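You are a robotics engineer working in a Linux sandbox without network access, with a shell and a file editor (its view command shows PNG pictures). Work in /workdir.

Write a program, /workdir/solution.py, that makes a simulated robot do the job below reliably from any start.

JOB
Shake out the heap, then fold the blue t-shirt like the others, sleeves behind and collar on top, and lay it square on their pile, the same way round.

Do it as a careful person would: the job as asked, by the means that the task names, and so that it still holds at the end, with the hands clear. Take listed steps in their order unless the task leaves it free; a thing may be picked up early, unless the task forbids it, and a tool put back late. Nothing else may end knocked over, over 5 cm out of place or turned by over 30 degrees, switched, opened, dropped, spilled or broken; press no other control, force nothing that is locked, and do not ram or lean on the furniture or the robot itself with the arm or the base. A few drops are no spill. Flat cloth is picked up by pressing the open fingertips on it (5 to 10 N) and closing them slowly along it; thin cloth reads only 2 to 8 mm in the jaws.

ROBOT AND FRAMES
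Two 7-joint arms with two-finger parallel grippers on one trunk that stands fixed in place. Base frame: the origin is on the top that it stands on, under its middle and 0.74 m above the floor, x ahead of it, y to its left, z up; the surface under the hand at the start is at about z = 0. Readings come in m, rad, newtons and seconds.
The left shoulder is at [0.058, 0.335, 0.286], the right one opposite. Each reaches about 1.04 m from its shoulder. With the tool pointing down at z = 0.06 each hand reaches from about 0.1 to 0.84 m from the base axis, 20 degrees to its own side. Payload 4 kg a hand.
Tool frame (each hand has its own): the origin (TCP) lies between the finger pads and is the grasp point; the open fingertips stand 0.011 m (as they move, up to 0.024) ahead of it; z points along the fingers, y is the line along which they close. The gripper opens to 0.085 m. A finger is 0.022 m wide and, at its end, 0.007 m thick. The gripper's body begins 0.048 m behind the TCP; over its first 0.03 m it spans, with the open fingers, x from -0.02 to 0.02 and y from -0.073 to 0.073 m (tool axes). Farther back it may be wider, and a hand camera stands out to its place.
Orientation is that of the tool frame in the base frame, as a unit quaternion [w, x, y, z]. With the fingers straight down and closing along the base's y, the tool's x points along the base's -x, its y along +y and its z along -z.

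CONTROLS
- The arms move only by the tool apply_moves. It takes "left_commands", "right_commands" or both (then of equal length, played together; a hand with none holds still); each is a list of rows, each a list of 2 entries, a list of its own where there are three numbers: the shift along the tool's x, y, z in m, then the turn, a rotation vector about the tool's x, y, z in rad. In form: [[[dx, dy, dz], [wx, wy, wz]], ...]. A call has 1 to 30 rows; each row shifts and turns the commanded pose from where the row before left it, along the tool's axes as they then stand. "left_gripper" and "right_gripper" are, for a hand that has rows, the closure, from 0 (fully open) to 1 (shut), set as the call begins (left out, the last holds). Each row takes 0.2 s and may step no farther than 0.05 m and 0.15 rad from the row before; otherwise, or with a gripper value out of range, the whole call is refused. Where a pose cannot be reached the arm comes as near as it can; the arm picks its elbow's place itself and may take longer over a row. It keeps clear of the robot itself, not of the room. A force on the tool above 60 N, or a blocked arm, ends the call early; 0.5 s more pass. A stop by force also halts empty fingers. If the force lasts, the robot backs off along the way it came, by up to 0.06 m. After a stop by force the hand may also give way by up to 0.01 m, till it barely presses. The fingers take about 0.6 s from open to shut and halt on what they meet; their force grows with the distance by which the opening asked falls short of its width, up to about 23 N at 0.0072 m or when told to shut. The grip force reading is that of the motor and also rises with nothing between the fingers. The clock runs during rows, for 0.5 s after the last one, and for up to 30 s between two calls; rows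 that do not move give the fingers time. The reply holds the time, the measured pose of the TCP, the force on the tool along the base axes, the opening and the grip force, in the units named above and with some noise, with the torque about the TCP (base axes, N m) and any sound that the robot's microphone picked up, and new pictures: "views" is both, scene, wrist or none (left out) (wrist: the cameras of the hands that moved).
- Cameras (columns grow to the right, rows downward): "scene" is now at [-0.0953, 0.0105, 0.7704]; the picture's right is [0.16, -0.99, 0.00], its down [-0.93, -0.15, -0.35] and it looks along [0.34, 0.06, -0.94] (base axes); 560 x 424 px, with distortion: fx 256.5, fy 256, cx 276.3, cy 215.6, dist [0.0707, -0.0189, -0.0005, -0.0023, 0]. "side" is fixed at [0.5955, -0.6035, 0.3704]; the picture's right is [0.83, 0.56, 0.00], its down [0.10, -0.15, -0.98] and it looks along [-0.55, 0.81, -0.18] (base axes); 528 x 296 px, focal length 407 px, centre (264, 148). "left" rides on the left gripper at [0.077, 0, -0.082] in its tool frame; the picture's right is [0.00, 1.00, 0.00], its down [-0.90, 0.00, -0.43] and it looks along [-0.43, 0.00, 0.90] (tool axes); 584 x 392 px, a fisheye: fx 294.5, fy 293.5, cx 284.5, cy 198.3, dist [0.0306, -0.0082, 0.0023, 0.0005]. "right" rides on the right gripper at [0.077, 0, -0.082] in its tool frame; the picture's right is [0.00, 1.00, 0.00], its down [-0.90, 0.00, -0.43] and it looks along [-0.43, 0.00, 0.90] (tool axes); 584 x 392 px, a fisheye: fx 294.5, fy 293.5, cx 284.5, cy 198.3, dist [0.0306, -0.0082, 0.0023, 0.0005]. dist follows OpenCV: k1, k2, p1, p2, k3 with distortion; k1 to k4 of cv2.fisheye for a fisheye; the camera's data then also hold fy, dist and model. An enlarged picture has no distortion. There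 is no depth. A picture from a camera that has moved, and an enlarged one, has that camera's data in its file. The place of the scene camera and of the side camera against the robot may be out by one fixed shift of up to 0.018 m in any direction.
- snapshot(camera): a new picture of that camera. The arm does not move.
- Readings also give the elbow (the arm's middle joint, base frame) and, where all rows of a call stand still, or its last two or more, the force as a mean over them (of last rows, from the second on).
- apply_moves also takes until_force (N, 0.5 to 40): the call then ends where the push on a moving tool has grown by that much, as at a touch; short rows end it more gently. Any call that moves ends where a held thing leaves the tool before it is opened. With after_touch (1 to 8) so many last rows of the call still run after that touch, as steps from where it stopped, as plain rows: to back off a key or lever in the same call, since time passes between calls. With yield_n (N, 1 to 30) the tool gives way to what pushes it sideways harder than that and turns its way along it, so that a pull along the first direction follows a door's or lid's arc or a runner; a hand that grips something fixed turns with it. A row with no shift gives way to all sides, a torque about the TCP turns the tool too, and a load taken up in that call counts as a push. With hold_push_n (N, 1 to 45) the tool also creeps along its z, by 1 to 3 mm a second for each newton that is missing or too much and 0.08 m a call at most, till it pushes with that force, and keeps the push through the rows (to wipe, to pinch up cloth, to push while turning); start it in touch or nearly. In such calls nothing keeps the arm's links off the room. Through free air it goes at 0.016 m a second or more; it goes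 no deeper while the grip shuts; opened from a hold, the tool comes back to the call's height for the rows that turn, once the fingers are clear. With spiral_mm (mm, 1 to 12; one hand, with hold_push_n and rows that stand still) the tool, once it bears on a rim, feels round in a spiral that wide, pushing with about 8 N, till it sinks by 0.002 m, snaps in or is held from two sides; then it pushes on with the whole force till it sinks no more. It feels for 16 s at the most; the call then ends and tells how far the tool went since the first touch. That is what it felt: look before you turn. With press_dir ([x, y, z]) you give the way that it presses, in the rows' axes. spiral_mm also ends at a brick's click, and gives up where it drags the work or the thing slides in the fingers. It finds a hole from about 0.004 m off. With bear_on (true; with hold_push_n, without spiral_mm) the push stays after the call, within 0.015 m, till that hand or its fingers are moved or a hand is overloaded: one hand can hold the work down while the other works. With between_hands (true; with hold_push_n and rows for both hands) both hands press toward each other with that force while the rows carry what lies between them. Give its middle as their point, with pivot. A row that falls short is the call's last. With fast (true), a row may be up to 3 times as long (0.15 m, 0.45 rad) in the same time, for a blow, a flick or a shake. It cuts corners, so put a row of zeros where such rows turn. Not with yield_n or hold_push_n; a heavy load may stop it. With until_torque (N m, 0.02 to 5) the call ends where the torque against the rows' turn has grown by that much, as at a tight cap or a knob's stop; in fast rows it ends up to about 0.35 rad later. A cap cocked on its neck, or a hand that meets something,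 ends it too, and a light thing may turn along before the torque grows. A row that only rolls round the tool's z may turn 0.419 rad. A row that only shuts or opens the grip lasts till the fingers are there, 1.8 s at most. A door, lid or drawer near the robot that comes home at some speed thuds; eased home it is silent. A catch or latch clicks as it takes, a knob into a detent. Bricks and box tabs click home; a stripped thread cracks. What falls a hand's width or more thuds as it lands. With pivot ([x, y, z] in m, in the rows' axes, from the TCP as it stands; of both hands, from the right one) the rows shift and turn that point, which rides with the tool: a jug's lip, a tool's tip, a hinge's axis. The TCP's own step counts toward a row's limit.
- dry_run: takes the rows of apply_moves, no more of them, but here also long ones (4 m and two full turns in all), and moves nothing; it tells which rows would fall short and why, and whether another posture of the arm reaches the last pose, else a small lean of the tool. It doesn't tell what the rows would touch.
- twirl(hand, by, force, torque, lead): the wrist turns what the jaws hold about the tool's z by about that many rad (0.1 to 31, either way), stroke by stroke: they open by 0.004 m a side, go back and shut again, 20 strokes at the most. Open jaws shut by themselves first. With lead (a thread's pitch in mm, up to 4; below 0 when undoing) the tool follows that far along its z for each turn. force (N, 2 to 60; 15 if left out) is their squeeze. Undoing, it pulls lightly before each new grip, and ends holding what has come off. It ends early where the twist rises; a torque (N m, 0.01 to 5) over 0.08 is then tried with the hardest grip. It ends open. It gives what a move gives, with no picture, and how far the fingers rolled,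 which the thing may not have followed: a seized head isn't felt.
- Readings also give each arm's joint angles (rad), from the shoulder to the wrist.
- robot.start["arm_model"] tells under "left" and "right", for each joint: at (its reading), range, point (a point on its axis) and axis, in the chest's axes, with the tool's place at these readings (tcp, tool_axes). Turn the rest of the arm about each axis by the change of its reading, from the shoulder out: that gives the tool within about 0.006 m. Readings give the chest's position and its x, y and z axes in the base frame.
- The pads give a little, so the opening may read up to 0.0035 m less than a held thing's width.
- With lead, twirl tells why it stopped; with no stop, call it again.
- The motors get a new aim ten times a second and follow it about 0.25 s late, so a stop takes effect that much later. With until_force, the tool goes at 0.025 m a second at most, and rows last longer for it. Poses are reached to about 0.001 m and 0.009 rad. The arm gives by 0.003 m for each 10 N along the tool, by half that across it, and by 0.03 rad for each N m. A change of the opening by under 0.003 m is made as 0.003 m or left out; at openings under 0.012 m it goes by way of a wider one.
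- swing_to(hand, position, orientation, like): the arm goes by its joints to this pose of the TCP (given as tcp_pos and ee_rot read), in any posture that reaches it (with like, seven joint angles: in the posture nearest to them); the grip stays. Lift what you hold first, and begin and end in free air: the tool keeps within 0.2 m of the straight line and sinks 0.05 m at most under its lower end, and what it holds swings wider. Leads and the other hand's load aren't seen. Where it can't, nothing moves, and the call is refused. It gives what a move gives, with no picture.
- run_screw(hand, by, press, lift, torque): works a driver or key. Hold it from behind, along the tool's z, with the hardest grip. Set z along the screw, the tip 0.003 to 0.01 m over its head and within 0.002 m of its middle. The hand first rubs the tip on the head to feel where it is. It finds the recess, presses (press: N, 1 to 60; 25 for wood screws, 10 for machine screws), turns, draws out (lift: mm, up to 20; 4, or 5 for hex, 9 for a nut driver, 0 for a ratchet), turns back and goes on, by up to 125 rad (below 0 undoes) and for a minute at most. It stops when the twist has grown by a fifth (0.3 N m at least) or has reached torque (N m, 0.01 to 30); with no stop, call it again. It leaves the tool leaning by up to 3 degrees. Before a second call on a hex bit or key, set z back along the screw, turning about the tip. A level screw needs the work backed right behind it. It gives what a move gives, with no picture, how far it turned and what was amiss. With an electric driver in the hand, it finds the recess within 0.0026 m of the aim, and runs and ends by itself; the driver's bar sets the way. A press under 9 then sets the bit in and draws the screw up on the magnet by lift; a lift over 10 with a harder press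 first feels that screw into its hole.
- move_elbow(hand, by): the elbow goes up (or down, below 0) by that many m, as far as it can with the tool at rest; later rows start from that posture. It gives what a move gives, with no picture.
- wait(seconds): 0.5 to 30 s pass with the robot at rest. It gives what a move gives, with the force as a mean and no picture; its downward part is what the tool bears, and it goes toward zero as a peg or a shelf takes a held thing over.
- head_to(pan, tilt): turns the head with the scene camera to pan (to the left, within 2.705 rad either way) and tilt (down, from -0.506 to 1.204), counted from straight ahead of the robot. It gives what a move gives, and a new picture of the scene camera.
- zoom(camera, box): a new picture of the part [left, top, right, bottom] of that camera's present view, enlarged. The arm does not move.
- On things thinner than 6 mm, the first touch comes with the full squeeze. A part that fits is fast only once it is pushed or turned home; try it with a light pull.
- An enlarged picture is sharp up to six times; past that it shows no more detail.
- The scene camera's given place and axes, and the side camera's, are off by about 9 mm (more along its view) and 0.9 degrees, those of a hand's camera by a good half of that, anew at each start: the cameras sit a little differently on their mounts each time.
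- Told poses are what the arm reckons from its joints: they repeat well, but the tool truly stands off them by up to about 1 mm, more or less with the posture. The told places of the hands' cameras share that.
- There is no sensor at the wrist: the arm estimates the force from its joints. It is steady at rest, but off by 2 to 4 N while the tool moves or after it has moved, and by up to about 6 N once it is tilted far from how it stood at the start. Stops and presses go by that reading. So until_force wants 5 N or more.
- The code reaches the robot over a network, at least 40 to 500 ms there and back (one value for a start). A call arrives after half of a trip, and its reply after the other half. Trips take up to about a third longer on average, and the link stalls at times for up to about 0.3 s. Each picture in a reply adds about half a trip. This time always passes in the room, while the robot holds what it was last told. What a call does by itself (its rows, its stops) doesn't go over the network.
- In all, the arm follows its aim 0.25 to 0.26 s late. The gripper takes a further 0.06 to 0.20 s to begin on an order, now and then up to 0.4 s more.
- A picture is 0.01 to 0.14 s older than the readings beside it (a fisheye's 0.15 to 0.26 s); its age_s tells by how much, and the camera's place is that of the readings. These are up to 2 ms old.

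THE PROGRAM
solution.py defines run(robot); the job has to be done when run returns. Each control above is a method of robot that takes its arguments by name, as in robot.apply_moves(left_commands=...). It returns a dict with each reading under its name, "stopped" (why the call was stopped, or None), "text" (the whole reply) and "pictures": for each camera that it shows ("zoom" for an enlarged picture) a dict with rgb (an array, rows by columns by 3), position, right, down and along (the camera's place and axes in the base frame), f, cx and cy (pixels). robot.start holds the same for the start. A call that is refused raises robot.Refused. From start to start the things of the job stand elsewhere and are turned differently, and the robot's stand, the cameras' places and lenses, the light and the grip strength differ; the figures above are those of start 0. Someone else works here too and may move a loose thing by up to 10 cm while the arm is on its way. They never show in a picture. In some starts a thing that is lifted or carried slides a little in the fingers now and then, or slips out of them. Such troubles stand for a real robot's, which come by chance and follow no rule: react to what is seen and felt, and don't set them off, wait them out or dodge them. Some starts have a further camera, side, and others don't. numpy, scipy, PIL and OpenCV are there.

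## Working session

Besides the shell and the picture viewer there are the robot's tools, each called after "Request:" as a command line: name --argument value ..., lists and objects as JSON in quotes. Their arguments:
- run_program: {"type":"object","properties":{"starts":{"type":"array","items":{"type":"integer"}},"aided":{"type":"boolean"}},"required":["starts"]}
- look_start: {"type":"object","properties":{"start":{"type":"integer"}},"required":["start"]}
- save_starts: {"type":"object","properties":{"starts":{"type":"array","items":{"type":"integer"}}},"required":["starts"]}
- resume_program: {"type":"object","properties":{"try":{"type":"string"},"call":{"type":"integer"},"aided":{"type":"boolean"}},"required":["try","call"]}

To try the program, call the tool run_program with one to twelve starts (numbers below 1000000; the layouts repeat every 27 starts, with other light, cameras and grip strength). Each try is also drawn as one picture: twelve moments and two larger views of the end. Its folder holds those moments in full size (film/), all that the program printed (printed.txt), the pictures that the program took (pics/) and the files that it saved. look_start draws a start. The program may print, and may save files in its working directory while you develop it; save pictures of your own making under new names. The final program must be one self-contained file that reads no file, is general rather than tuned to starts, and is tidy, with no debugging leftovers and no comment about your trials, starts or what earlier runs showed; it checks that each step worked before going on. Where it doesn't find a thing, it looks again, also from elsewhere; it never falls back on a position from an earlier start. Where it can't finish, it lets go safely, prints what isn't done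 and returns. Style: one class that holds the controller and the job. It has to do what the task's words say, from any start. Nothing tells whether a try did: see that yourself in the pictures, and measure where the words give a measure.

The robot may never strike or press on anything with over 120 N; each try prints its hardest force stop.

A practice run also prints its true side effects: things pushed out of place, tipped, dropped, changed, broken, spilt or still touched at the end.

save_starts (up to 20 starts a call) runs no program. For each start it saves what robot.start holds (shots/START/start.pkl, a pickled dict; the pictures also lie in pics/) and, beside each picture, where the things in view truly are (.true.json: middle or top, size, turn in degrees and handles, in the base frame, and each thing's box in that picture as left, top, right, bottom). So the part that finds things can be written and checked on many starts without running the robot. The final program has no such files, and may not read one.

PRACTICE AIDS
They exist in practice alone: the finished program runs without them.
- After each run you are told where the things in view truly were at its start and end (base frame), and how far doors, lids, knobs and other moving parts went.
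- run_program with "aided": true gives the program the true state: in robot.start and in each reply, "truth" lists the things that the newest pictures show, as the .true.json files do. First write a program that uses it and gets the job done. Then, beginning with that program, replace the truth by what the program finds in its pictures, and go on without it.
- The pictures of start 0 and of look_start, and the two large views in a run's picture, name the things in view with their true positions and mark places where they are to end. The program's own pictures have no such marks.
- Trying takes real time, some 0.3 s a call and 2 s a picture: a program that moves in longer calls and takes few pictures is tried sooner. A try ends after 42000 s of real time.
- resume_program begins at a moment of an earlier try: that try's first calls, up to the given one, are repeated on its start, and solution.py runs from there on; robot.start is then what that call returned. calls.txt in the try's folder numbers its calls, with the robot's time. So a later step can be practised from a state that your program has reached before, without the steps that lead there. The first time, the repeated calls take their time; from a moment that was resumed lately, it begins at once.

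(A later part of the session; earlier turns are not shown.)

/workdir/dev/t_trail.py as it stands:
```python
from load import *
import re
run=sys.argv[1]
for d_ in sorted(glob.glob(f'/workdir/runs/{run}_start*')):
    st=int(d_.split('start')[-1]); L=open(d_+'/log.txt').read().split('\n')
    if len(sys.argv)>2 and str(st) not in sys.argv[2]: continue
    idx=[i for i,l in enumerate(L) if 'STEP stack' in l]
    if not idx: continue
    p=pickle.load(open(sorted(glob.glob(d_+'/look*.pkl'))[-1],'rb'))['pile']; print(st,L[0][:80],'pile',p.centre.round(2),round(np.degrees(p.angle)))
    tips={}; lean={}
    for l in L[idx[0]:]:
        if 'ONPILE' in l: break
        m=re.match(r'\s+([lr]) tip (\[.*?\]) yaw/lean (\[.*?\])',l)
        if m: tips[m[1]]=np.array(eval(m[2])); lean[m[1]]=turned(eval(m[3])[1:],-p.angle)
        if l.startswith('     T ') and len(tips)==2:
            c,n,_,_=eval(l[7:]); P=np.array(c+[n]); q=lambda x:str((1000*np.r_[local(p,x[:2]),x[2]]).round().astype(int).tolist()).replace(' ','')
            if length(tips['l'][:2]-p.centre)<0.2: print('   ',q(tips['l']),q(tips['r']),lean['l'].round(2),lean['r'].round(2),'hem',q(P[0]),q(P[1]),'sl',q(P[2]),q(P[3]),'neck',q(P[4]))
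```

View /tmp/a.png

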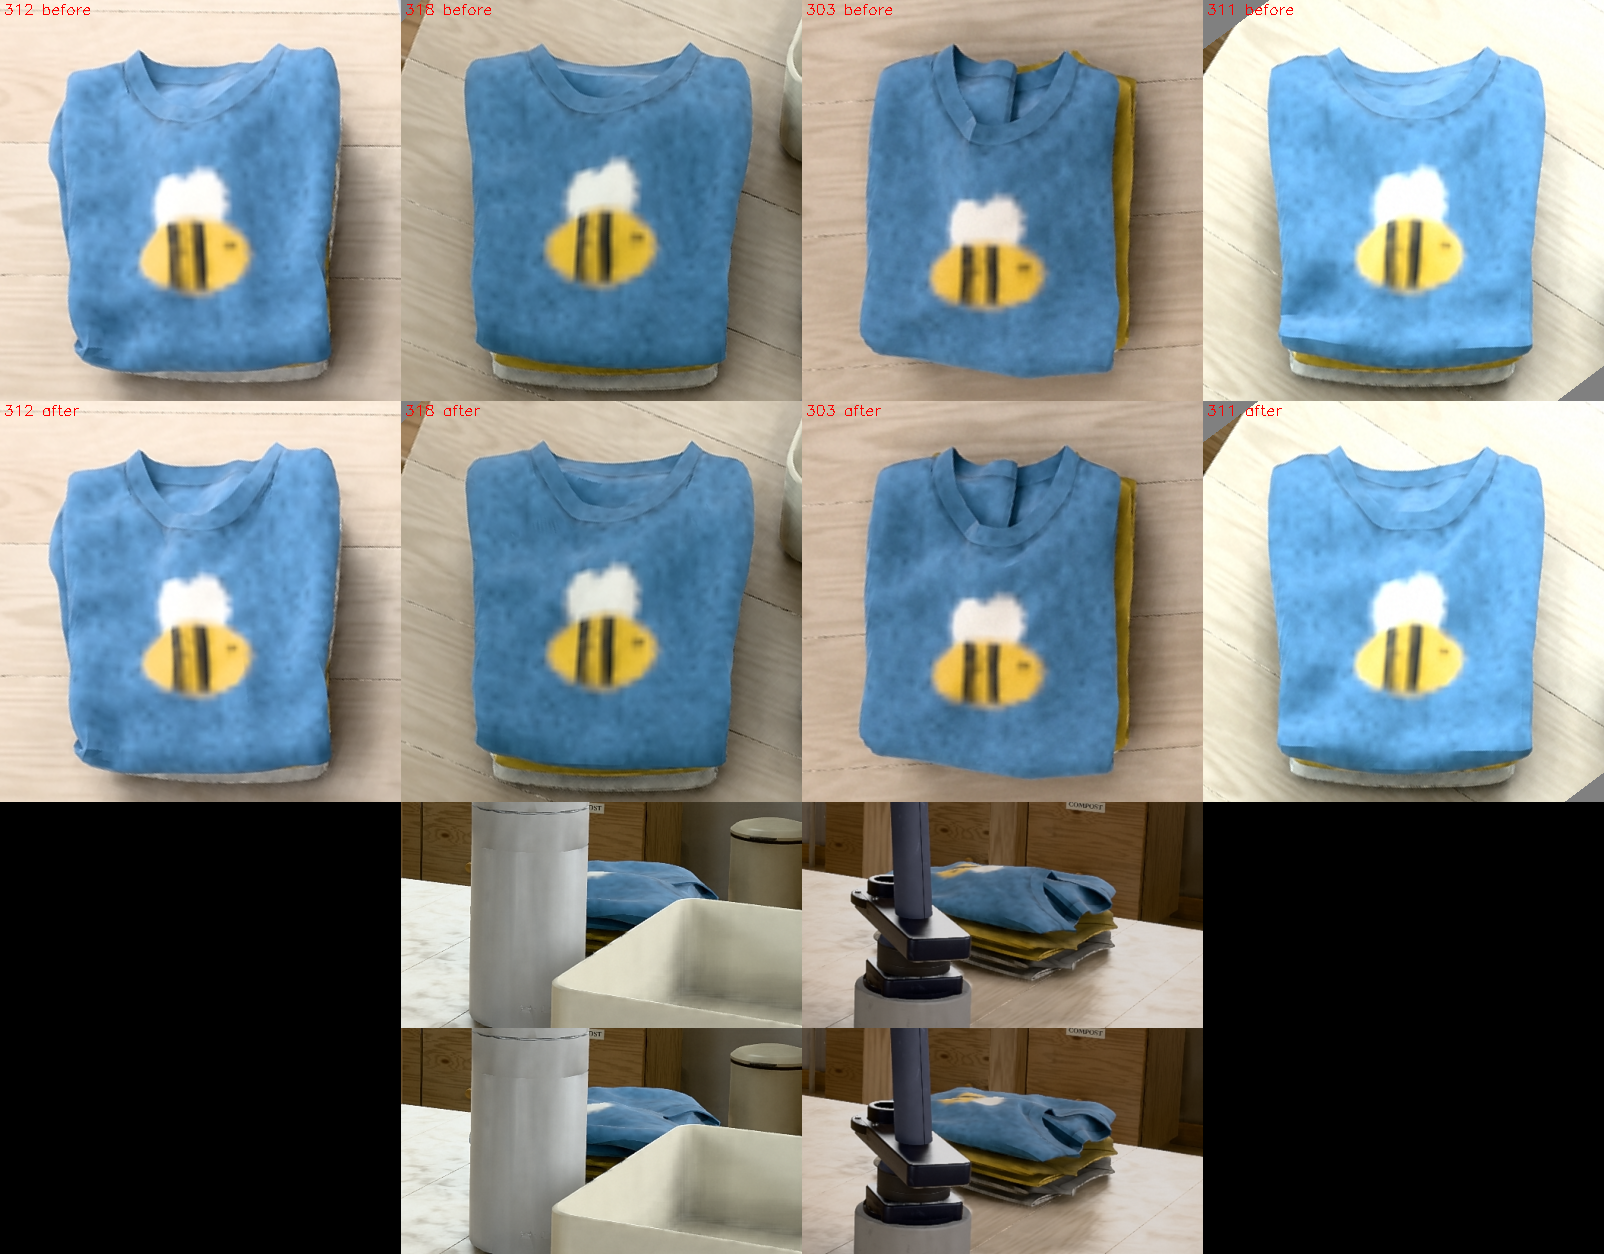

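```bash
cd /workdir/dev; export OMP_NUM_THREADS=1; python3 t_trail.py 025 303,310,323,313 | cut -c1-200 | awk '/^[0-9]/{n=0} n++<6'; ls ../runs/025_start303/pics | grep png | sed -n '/^15[0-9]/,/^17[0-9]/p' | tr '\n' ' '; grep -A60 "STEP stack" ../runs/025_start303/log.txt | cut -c1-190 | sed -n '5,62p'
```

```text
303 1 apply_moves[2] park<park<survey clock 1.2 real 3/3  pile [-0.25  0.18] 41
    [107,55,268] [107,-52,272] [-0.15  0.38] [ 0.21 -0.38] hem [73,4,86] [82,-11,96] sl [95,-23,138] [96,22,150] neck [166,1,90]
    [4,57,173] [5,-52,173] [-0.4   0.38] [ 0.33 -0.37] hem [86,19,51] [63,-12,47] sl [44,-16,66] [40,31,69] neck [127,5,34]
    [-88,56,57] [-88,-55,58] [-0.38  0.3 ] [ 0.53 -0.35] hem [65,16,73] [59,-13,58] sl [29,-18,65] [23,32,57] neck [92,-12,52]
    [-100,55,62] [-94,-56,60] [-0.38  0.3 ] [ 0.48 -0.35] hem [66,16,72] [60,-12,57] sl [29,-18,65] [24,32,57] neck [92,-13,50]
    [-104,55,65] [-93,-56,60] [-0.37  0.29] [ 0.48 -0.35] hem [67,16,72] [60,-12,57] sl [29,-18,65] [24,32,57] neck [92,-13,50]
310 1 apply_moves[2] park<park<survey clock 1.0 real 3/3  pile [-0.24  0.24] 25
    [105,53,269] [105,-55,268] [-0.22  0.51] [ 0.04 -0.24] hem [92,46,77] [54,-27,94] sl [81,-27,141] [88,20,137] neck [154,-6,76]
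    [5,56,173] [5,-51,173] [-0.39  0.52] [ 0.14 -0.24] hem [88,42,44] [37,-34,51] sl [26,-36,64] [30,22,54] neck [127,-6,20]
    [-88,54,58] [-88,-54,59] [-0.36  0.44] [ 0.28 -0.17] hem [81,47,52] [30,-51,53] sl [17,-43,62] [19,23,57] neck [107,-10,43]
    [-114,54,70] [-113,-56,70] [-0.36  0.44] [ 0.33 -0.16] hem [82,44,52] [29,-52,53] sl [16,-44,62] [19,23,58] neck [102,-15,43]
    [-114,55,110] [-114,-56,111] [-0.36  0.44] [ 0.34 -0.16] hem [82,45,51] [29,-52,52] sl [17,-43,62] [21,23,57] neck [103,-15,43]
313 1 apply_moves[2] park<park<survey clock 1.0 real 3/3  pile [-0.17  0.28] 51
    [-1,-107,269] [28,-215,270] [-0.18  0.47] [ 0.09 -0.2 ] hem [-11,-148,85] [1,-187,88] sl [18,-184,147] [0,-173,144] neck [64,-151,83]
    [85,63,268] [88,-49,267] [-0.19  0.45] [-0.42 -0.21] hem [63,31,82] [67,-29,80] sl [80,-17,143] [63,2,142] neck [128,5,81]
    [4,60,172] [5,-54,173] [-0.4   0.49] [-0.31 -0.23] hem [105,28,44] [106,-29,48] sl [61,-24,69] [38,-4,54] neck [123,0,25]
    [-87,58,58] [-87,-58,58] [-0.34  0.42] [-0.07 -0.14] hem [84,21,59] [76,-32,59] sl [27,-38,69] [24,-10,47] neck [96,-7,43]
    [-117,58,70] [-116,-57,71] [-0.32  0.42] [ 0.01 -0.14] hem [85,21,58] [78,-32,58] sl [28,-37,68] [25,-9,47] neck [97,-7,43]
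323 1 apply_moves[2] park<park<survey clock 1.1 real 4/4  pile [-0.18  0.15] 67
    [100,-162,268] [98,-269,270] [-0.15  0.39] [ 0.03 -0.38] hem [88,-194,84] [64,-246,95] sl [82,-232,132] [77,-199,143] neck [133,-213,81]
    [102,52,267] [102,-54,270] [-0.25  0.38] [-0.17 -0.4 ] hem [95,23,81] [77,-29,92] sl [91,-17,131] [85,15,141] neck [145,1,82]
    [5,56,174] [4,-52,174] [-0.43  0.38] [-0.03 -0.38] hem [95,40,51] [71,-25,43] sl [63,-12,61] [33,24,53] neck [122,14,24]
    [-88,54,58] [-89,-56,58] [-0.36  0.3 ] [ 0.29 -0.32] hem [78,37,63] [60,-22,57] sl [37,-22,62] [27,21,46] neck [98,-10,43]
    [-113,56,71] [-112,-55,71] [-0.29  0.31] [ 0.37 -0.32] hem [79,37,62] [62,-22,56] sl [37,-23,62] [27,21,46] neck [98,-10,43]
155_scene.png 161_left.png 161_right.png 161_scene.png 162_left.png 162_right.png 162_scene.png 163_left.png 163_right.png 163_scene.png 164_left.png 164_right.png 164_scene.png 165_left.png 165_right.png 165_scene.png 166_left.png 166_right.png 166_scene.png 167_left.png 167_right.png 167_scene.png 171_left.png 131 head_to[] turn_head<stack<attempt clock 357.9 real 8/5236 
132 snapshot[] picture<turn_head<stack clock None real 3/5238 
  PLAN cost 121 strain 21.3 handicap 0 stacking_plan of 4 4.5s clear {'ltoe': '10@3', 'rpos': '4@3', 'rlean': '43@17', 'arms': '15@3', 'smooth': 27}
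  DENSE stacking_plan -0.018 5 20
133 swing_to[] swing<set_out<pinch clock 367.1 real 20/5263 
     l tip [0.3301, 0.5396, 0.2302] yaw/lean [4.63, -0.01, -0.12] F [-0.3, -0.1, -0.4] gap 0.0205 0.1 [0.1, 0.1, 0.7, 2.0, 0.0, 1.0, -0.9]
134 swing_to[] swing<set_out<pinch clock 369.8 real 8/5271 
     r tip [0.3308, -0.5398, 0.2294] yaw/lean [1.89, 0.01, 0.03] F [-1.2, 0.9, -0.8] gap 0.0198 0.1 [-0.2, 0.1, 0.5, 1.9, -0.0, 1.1, -0.6]
135 apply_moves[19] follow<follow<set_out clock 375.2 real 17/5289 
     l tip [0.2241, -0.1486, 0.1864] yaw/lean [2.89, -0.08, 0.04] F [0.1, 0.5, 0.2] gap 0.0605 0.0 [1.2, 0.5, -0.1, 1.5, 0.1, 1.1, -1.1]
     r tip [0.4339, -0.2323, 0.1906] yaw/lean [2.85, 0.1, -0.05] F [1.3, -0.2, -1.1] gap 0.0602 0.1 [0.3, 0.4, 0.1, 1.8, -0.1, 1.1, -0.4]
136 apply_moves[7] follow<follow<pinch clock 378.4 real 8/5297 
     l tip [0.2828, -0.22, 0.1516] yaw/lean [3.32, -0.04, -0.01] F [-0.4, -0.5, -0.8] gap 0.0605 0.2 [1.2, 0.8, 0.0, 1.1, 0.0, 1.2, -1.4]
     r tip [0.376, -0.1627, 0.152] yaw/lean [3.73, 0.15, 0.2] F [-0.2, -0.6, -0.6] gap 0.0602 0.0 [0.5, 0.5, -0.1, 1.8, 0.1, 1.2, -0.1]
137 apply_moves[3] follow<follow<pinch clock 380.7 real 8/5305 
     l tip [0.2841, -0.2184, 0.0424] yaw/lean [3.59, -0.09, -0.05] F [-1.5, -0.9, -0.5] gap 0.0605 0.1 [1.3, 0.9, 0.1, 1.2, 0.0, 1.0, -1.7]
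     r tip [0.3756, -0.1632, 0.0414] yaw/lean [3.71, 0.18, 0.12] F [0.8, 0.8, -0.5] gap 0.0602 0.0 [0.4, 0.6, -0.1, 1.9, 0.1, 0.8, -0.0]
138 apply_moves[2] follow<follow<pinch clock 382.3 real 14/5319 
     l tip [0.2844, -0.2197, 0.0045] yaw/lean [3.57, -0.1, -0.05] F [-0.3, -1.1, 0.3] gap 0.0605 0.3 [1.3, 1.0, 0.1, 1.3, 0.0, 0.9, -1.7]
     r tip [0.3754, -0.1627, 0.0035] yaw/lean [3.71, 0.18, 0.11] F [-0.5, 0.0, 0.3] gap 0.0602 0.4 [0.4, 0.7, -0.1, 1.9, 0.1, 0.7, -0.0]
     T ([[0.415, -0.392, 0.002], [0.467, -0.354, 0.002], [0.347, -0.044, 0.001], [0.204, -0.129, 0.006]], [0.215, -0.009, 0.002], 0.52, 0.026)
139 apply_moves[3] pinch<stack<attempt clock 383.8 real 52/5372 
     l tip [0.2846, -0.2194, 0.0] yaw/lean [3.57, -0.1, -0.05] F [-2.9, 0.3, 6.6] gap 0.0608 1.7 [1.3, 1.0, 0.1, 1.3, 0.0, 0.9, -1.7]
     r tip [0.3753, -0.1626, 0.0004] yaw/lean [3.71, 0.18, 0.11] F [0.8, -1.5, 1.7] gap 0.0602 0.3 [0.4, 0.7, -0.1, 1.9, 0.1, 0.7, -0.0]
     T ([[0.415, -0.392, 0.002], [0.467, -0.354, 0.002], [0.347, -0.044, 0.001], [0.204, -0.129, 0.006]], [0.215, -0.01, 0.002], 0.52, 0.026)
140 apply_moves[3] pinch<stack<attempt clock 385.4 real 61/5432 
     l tip [0.2845, -0.2193, -0.0001] yaw/lean [3.57, -0.1, -0.05] F [-2.8, 0.1, 6.6] gap 0.0608 2.0 [1.3, 1.0, 0.1, 1.3, 0.0, 0.9, -1.7]
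     r tip [0.3754, -0.1627, -0.0004] yaw/lean [3.71, 0.17, 0.11] F [0.4, 0.3, 7.1] gap 0.0605 0.7 [0.4, 0.7, -0.1, 1.9, 0.1, 0.7, -0.0]
     T ([[0.415, -0.392, 0.002], [0.467, -0.354, 0.002], [0.347, -0.044, 0.001], [0.204, -0.129, 0.006]], [0.216, -0.01, 0.002], 0.52, 0.026)
141 apply_moves[4] pinch<stack<attempt clock 387.5 real 101/5533 
     l tip [0.2708, -0.1967, 0.0049] yaw/lean [3.57, -0.1, -0.04] F [-1.3, 0.6, 13.1] gap 0.007 18.9 [1.3, 0.9, 0.1, 1.4, 0.0, 0.8, -1.7]
     r tip [0.3617, -0.1364, 0.005] yaw/lean [3.72, 0.17, 0.11] F [0.7, -0.6, 13.9] gap 0.007 22.2 [0.5, 0.7, -0.1, 1.9, 0.1, 0.7, -0.1]
     T ([[0.392, -0.341, 0.002], [0.444, -0.299, 0.002], [0.348, -0.04, 0.001], [0.203, -0.128, 0.004]], [0.216, -0.009, 0.002], 0.44, 0.034)
142 apply_moves[2] pinch<stack<attempt clock 388.9 real 65/5598 
     l tip [0.2704, -0.1962, 0.0052] yaw/lean [3.57, -0.1, -0.04] F [0.4, -0.5, 8.3] gap 0.007 18.3 [1.3, 0.9, 0.1, 1.4, 0.0, 0.8, -1.7]
     r tip [0.3611, -0.1368, 0.0057] yaw/lean [3.72, 0.17, 0.11] F [1.5, -0.7, 7.2] gap 0.0067 21.3 [0.5, 0.7, -0.1, 1.9, 0.1, 0.7, -0.1]
143 apply_moves[7] follow<follow<stack clock 391.3 real 112/5711 
     l tip [0.2214, -0.1162, 0.1417] yaw/lean [3.69, -0.33, -0.07] F [-0.4, 0.2, -2.9] gap 0.0067 17.4 [1.7, 0.6, 0.4, 1.7, 0.2, 0.9, -2.1]
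     r tip [0.3128, -0.0612, 0.1434] yaw/lean [3.69, 0.34, 0.06] F [-0.7, 1.2, -1.4] gap 0.0067 21.0 [0.5, 0.6, -0.3, 1.7, -0.1, 1.2, -0.1]
     T ([[0.299, -0.193, 0.002], [0.344, -0.155, 0.001], [0.305, -0.09, 0.012], [0.257, -0.121, 0.026]], [0.216, -0.001, 0.002], 0.24, 0.173)
144 apply_moves[6] follow<follow<stack clock 394.2 real 146/5857 
     l tip [0.1913, -0.066, 0.2659] yaw/lean [3.67, -0.41, -0.04] F [-0.4, 0.3, -1.6] gap 0.0067 17.2 [1.9, 0.3, 0.4, 1.7, 0.3, 1.2, -2.2]
     r tip [0.2832, -0.0098, 0.2663] yaw/lean [3.67, 0.32, 0.2] F [-1.5, -1.8, -1.5] gap 0.0067 21.7 [0.7, 0.5, -0.2, 1.3, -0.0, 1.7, -0.4]
     T ([[0.247, -0.076, 0.085], [0.255, -0.053, 0.09], [0.259, -0.035, 0.135], [0.223, -0.065, 0.152]], [0.197, 0.013, 0.088], 0.11, 0.297)
145 apply_moves[8] follow<follow<stack clock 398.1 real 179/6036 
     l tip [0.1386, 0.0902, 0.2692] yaw/lean [3.0, -0.39, 0.04] F [-0.3, -1.3, -1.4] gap 0.0067 17.5 [2.0, -0.1, 0.2, 2.1, 0.4, 1.2, -1.8]
     r tip [0.244, 0.0727, 0.2703] yaw/lean [2.99, 0.4, 0.07] F [0.6, 1.1, -1.0] gap 0.0067 21.0 [0.9, 0.6, -0.1, 1.2, -0.2, 1.7, -1.1]
     T ([[0.18, 0.053, 0.087], [0.195, 0.061, 0.094], [0.21, 0.072, 0.137], [0.166, 0.076, 0.154]], [0.198, 0.158, 0.097], 0.11, 0.301)
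146 apply_moves[8] follow<follow<stack clock 401.2 real 141/6177 
     l tip [0.008, 0.1806, 0.2691] yaw/lean [2.71, -0.38, 0.11] F [0.3, -0.5, -2.4] gap 0.0067 17.1 [2.2, -0.2, -0.3, 2.2, 0.3, 1.4, -2.1]
     r tip [0.1054, 0.1354, 0.2709] yaw/lean [2.71, 0.46, 0.08] F [0.7, 1.8, -0.3] gap 0.0067 21.2 [1.1, 0.6, -0.1, 1.2, -0.4, 1.6, -1.7]
     T ([[0.034, 0.121, 0.089], [0.055, 0.119, 0.096], [0.07, 0.132, 0.138], [0.03, 0.152, 0.154]], [0.082, 0.215, 0.092], 0.11, 0.3)
147 apply_moves[8] follow<follow<stack clock 404.5 real 122/6299 
     l tip [-0.204, 0.288, 0.2677] yaw/lean [2.27, -0.36, 0.19] F [-0.1, -1.8, -1.8] gap 0.0067 17.1 [2.7, 0.3, -0.6, 1.7, 0.3, 1.6, -2.5]
     r tip [-0.1339, 0.2071, 0.2721] yaw/lean [2.34, 0.41, -0.15] F [-0.4, 1.4, -0.4] gap 0.0067 21.2 [1.6, 0.5, -0.1, 1.4, -0.4, 1.1, -2.4]
     T ([[-0.196, 0.228, 0.086], [-0.18, 0.222, 0.096], [-0.162, 0.222, 0.138], [-0.191, 0.256, 0.15]], [-0.124, 0.286, 0.09], 0.1, 0.301)
148 apply_moves[9] follow<follow<stack clock 407.8 real 105/6404 
```

```bash
cd /workdir/runs; for d in 025_*; do echo $d $(sed -n '/STEP pat/,/NOTE end2/p' $d/log.txt | grep -E "PLAN|DENSE|MISS|STOP|\|" | cut -c1-110 | tr '\n' ' ') $(sed -n '/STEP pat/,/NOTE end2/p' $d/log.txt | grep -E "tip .*, 0\.05[0-9]*\] yaw" | sed -E 's/ *([lr]) tip .*, ([0-9.]+)\] yaw.*F (\[[^]]*\]).*/\1 \2 \3/' | tr '\n' ' '); done; sed -n '/STEP pat/,/NOTE end2/p' 025_start318/log.txt | grep -v "   T " | cut -c1-170
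```

```text
025_start298 PLAN cost 24 strain 1.2 handicap 0 pat of 4 1.8s clear {'llean': '5@13', 'smooth': 17} DENSE pat 0.306 3 21 l 0.0536 [-0.1, 1.0, 1.2] l 0.0528 [1.0, -0.8, 2.9] l 0.0536 [0.5, 0.7, 4.8]
025_start303 PLAN cost 14 strain 0.2 handicap 0 pat of 5 2.3s clear {'smooth': 11} DENSE pat 0.146 1 21 l 0.0535 [-0.4, -0.8, 0.6] l 0.0538 [-0.4, -0.3, 4.9] l 0.0533 [-1.1, -0.2, 3.2]
025_start305 PLAN cost 26 strain 1.2 handicap 0 pat of 4 1.0s clear {'llean': '5@13', 'smooth': 18} DENSE pat 0.305 3 21 l 0.0536 [1.3, -2.8, 3.0] l 0.0531 [1.9, -1.8, 3.8] l 0.0529 [-2.0, -2.0, 2.4]
025_start307 PLAN cost 24 strain 1.0 handicap 0 pat of 4 1.6s clear {'llean': '4@13', 'smooth': 17} DENSE pat 0.304 3 21 l 0.0533 [-1.1, -1.0, 1.3] l 0.0532 [-1.1, -0.3, 0.2] l 0.0534 [-0.8, -1.9, 0.8]
025_start309 PLAN cost 30 strain 3.1 handicap 0 pat of 4 1.6s clear {'llean': '7@13', 'smooth': 18} DENSE pat 0.308 3 21 l 0.0523 [0.5, -0.4, 0.9] l 0.0527 [-0.3, -0.1, 3.7] l 0.0536 [0.2, -1.3, 3.1]
025_start310 PLAN cost 14 strain 0.3 handicap 0 pat of 5 2.2s clear {'smooth': 12} DENSE pat 0.189 1 21 l 0.0525 [0.6, 2.4, 0.1] l 0.0539 [0.9, 1.4, 1.6] l 0.0531 [1.4, 0.3, -0.9]
025_start311 PLAN cost 23 strain 2.4 handicap 0 pat of 5 3.3s clear {'rlean': '9@12', 'smooth': 9} DENSE pat 0.026 3 21 r 0.0528 [-0.9, 0.0, 1.6] r 0.0526 [-1.9, 0.1, 2.1] r 0.0547 [-1.3, 1.2, 1.9]
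025_start312 PLAN cost 25 strain 1.7 handicap 0 pat of 4 1.4s clear {'llean': '5@13', 'smooth': 17} DENSE pat 0.283 19 21 l 0.0535 [0.0, 0.9, 3.4] l 0.0529 [-1.0, 1.3, 2.7] l 0.0534 [-2.8, 1.2, 4.0]
025_start313 PLAN cost 14 strain 0.4 handicap 0 pat of 4 1.0s clear {'smooth': 9} DENSE pat 0.014 18 21 r 0.0535 [0.9, -0.1, 1.9] r 0.0529 [-0.1, -0.1, 3.4] r 0.0531 [0.7, -1.7, 2.7]
025_start318 PLAN cost 34 strain 4.1 handicap 0 pat of 4 1.8s clear {'rlean': '17@12', 'smooth': 10} DENSE pat 0.021 18 21 MISS 0.006 drift 0.18 {'right': [-1.4, 1.1, -1.9, 1.8, 1.0, 1.9, -1.2]} r 0.0516 [0.5, 0.8, 2.4] r 0.0545 [-0.5, 0.2, 2.3] r 0.0555 [0.4, 0.6, 3.1]
025_start320 PLAN cost 27 strain 2.1 handicap 0 pat of 4 1.4s clear {'llean': '5@13', 'smooth': 18} DENSE pat 0.303 3 21 l 0.0533 [-1.3, 0.7, 0.4] l 0.0529 [-0.3, 1.2, 1.5] l 0.0534 [-0.8, 0.6, 1.9]
025_start323 PLAN cost 14 strain 0.3 handicap 0 pat of 4 1.3s clear {'smooth': 11} DENSE pat 0.181 19 21 l 0.0533 [2.1, 0.1, 4.0] l 0.0529 [2.0, -0.1, 3.0] l 0.0536 [1.4, 0.2, 2.9]
  STEP pat
  PLAN cost 34 strain 4.1 handicap 0 pat of 4 1.8s clear {'rlean': '17@12', 'smooth': 10}
  DENSE pat 0.021 18 21
167 swing_to[] swing<set_out<pat clock 383.0 real 30/5829 
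     r tip [0.3298, -0.5393, 0.2296] yaw/lean [2.55, 0.13, 0.06] F [1.5, 0.6, 0.6] gap 0.0299 0.0 [-1.4, 1.0, -1.9, 1.8, 0.9, 1.8, -1.1]
168 apply_moves[12] follow<follow<set_out clock 386.7 real 11/5840 
     r tip [0.3904, 0.0035, 0.2987] yaw/lean [3.87, -0.04, -0.1] F [0.0, 1.8, -0.2] gap 0.04 0.1 [0.0, 0.8, -1.7, 1.4, 0.9, 1.6, -0.8]
169 apply_moves[22] follow<follow<pat clock 392.5 real 18/5858 
     r tip [-0.1276, 0.385, 0.1102] yaw/lean [4.33, -0.09, -0.23] F [0.7, 0.5, -0.3] gap 0.04 0.1 [1.6, 1.2, -1.2, 0.7, 1.3, 1.4, -1.1]
  NOTE pre top 80 mid 56 neck [100, -5, 43]
170 apply_moves[3] follow<follow<pat clock 393.7 real 22/5880 
     r tip [-0.1287, 0.3833, 0.0516] yaw/lean [4.33, -0.09, -0.23] F [0.5, 0.8, 2.4] gap 0.04 0.0 [1.6, 1.3, -1.1, 0.8, 1.3, 1.4, -1.1]
171 apply_moves[3] follow<follow<pat clock 394.9 real 41/5921 
     r tip [-0.1296, 0.3846, 0.11] yaw/lean [4.32, -0.1, -0.23] F [0.8, 0.3, 1.0] gap 0.04 0.0 [1.6, 1.2, -1.1, 0.7, 1.3, 1.4, -1.1]
  NOTE p0 top 80 mid 56 neck [100, -6, 43]
172 apply_moves[6] follow<follow<pat clock 396.7 real 29/5950 
     r tip [-0.1004, 0.4447, 0.0545] yaw/lean [4.36, -0.14, -0.38] F [-0.5, 0.2, 2.3] gap 0.0405 0.2 [1.6, 1.3, -1.1, 0.7, 1.4, 1.2, -1.1]
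173 apply_moves[3] follow<follow<pat clock 397.9 real 50/6001 
     r tip [-0.1026, 0.4438, 0.1088] yaw/lean [4.35, -0.15, -0.4] F [1.6, 0.9, -1.0] gap 0.04 0.1 [1.6, 1.3, -1.1, 0.7, 1.4, 1.3, -1.1]
  NOTE p1 top 79 mid 55 neck [100, -6, 43]
174 apply_moves[6] follow<follow<pat clock 399.7 real 32/6032 
     r tip [-0.0762, 0.5042, 0.0555] yaw/lean [4.41, -0.16, -0.51] F [0.4, 0.6, 3.1] gap 0.0405 0.3 [1.6, 1.4, -1.0, 0.7, 1.5, 1.1, -1.1]
175 apply_moves[3] follow<follow<pat clock 400.9 real 42/6075 
     r tip [-0.0765, 0.5025, 0.1076] yaw/lean [4.41, -0.16, -0.51] F [-0.3, 1.4, 0.4] gap 0.04 0.1 [1.6, 1.3, -1.0, 0.6, 1.4, 1.2, -1.0]
  NOTE p2 top 74 mid 54 neck [103, -7, 43]
176 apply_moves[18] follow<follow<withdraw clock 405.9 real 16/6091 
     r tip [0.1678, 0.1387, 0.299] yaw/lean [4.51, 0.01, -0.02] F [1.2, 0.0, 1.9] gap 0.04 0.0 [0.7, 0.8, -1.6, 1.3, 0.9, 1.7, -0.7]
177 apply_moves[18] follow<follow<withdraw clock 410.1 real 12/6103 
     r tip [0.3259, -0.5407, 0.2256] yaw/lean [2.55, 0.13, 0.06] F [-0.2, 3.6, 1.8] gap 0.04 0.1 [-1.5, 0.9, -1.8, 1.8, 0.9, 1.7, -1.0]
  MISS 0.006 drift 0.18 {'right': [-1.4, 1.1, -1.9, 1.8, 1.0, 1.9, -1.2]}
178 snapshot[] picture<turn_head<look clock None real 1/6104 
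179 zoom[] enlarged<look<look clock None real 2/6106 
  LOOK 7 share 0.29 emblem [-0.10667498  0.42766549] {'name': 'blue t-shirt', 'centre': [-0.098, 0.453, 0.054], 'corners': [[-0.061, 0.327, 0.049], [0.031, 0.512, 0.056],
  ONPILE 7
  NOTE end2 top 74 mid 54 neck [103, -7, 43]
```

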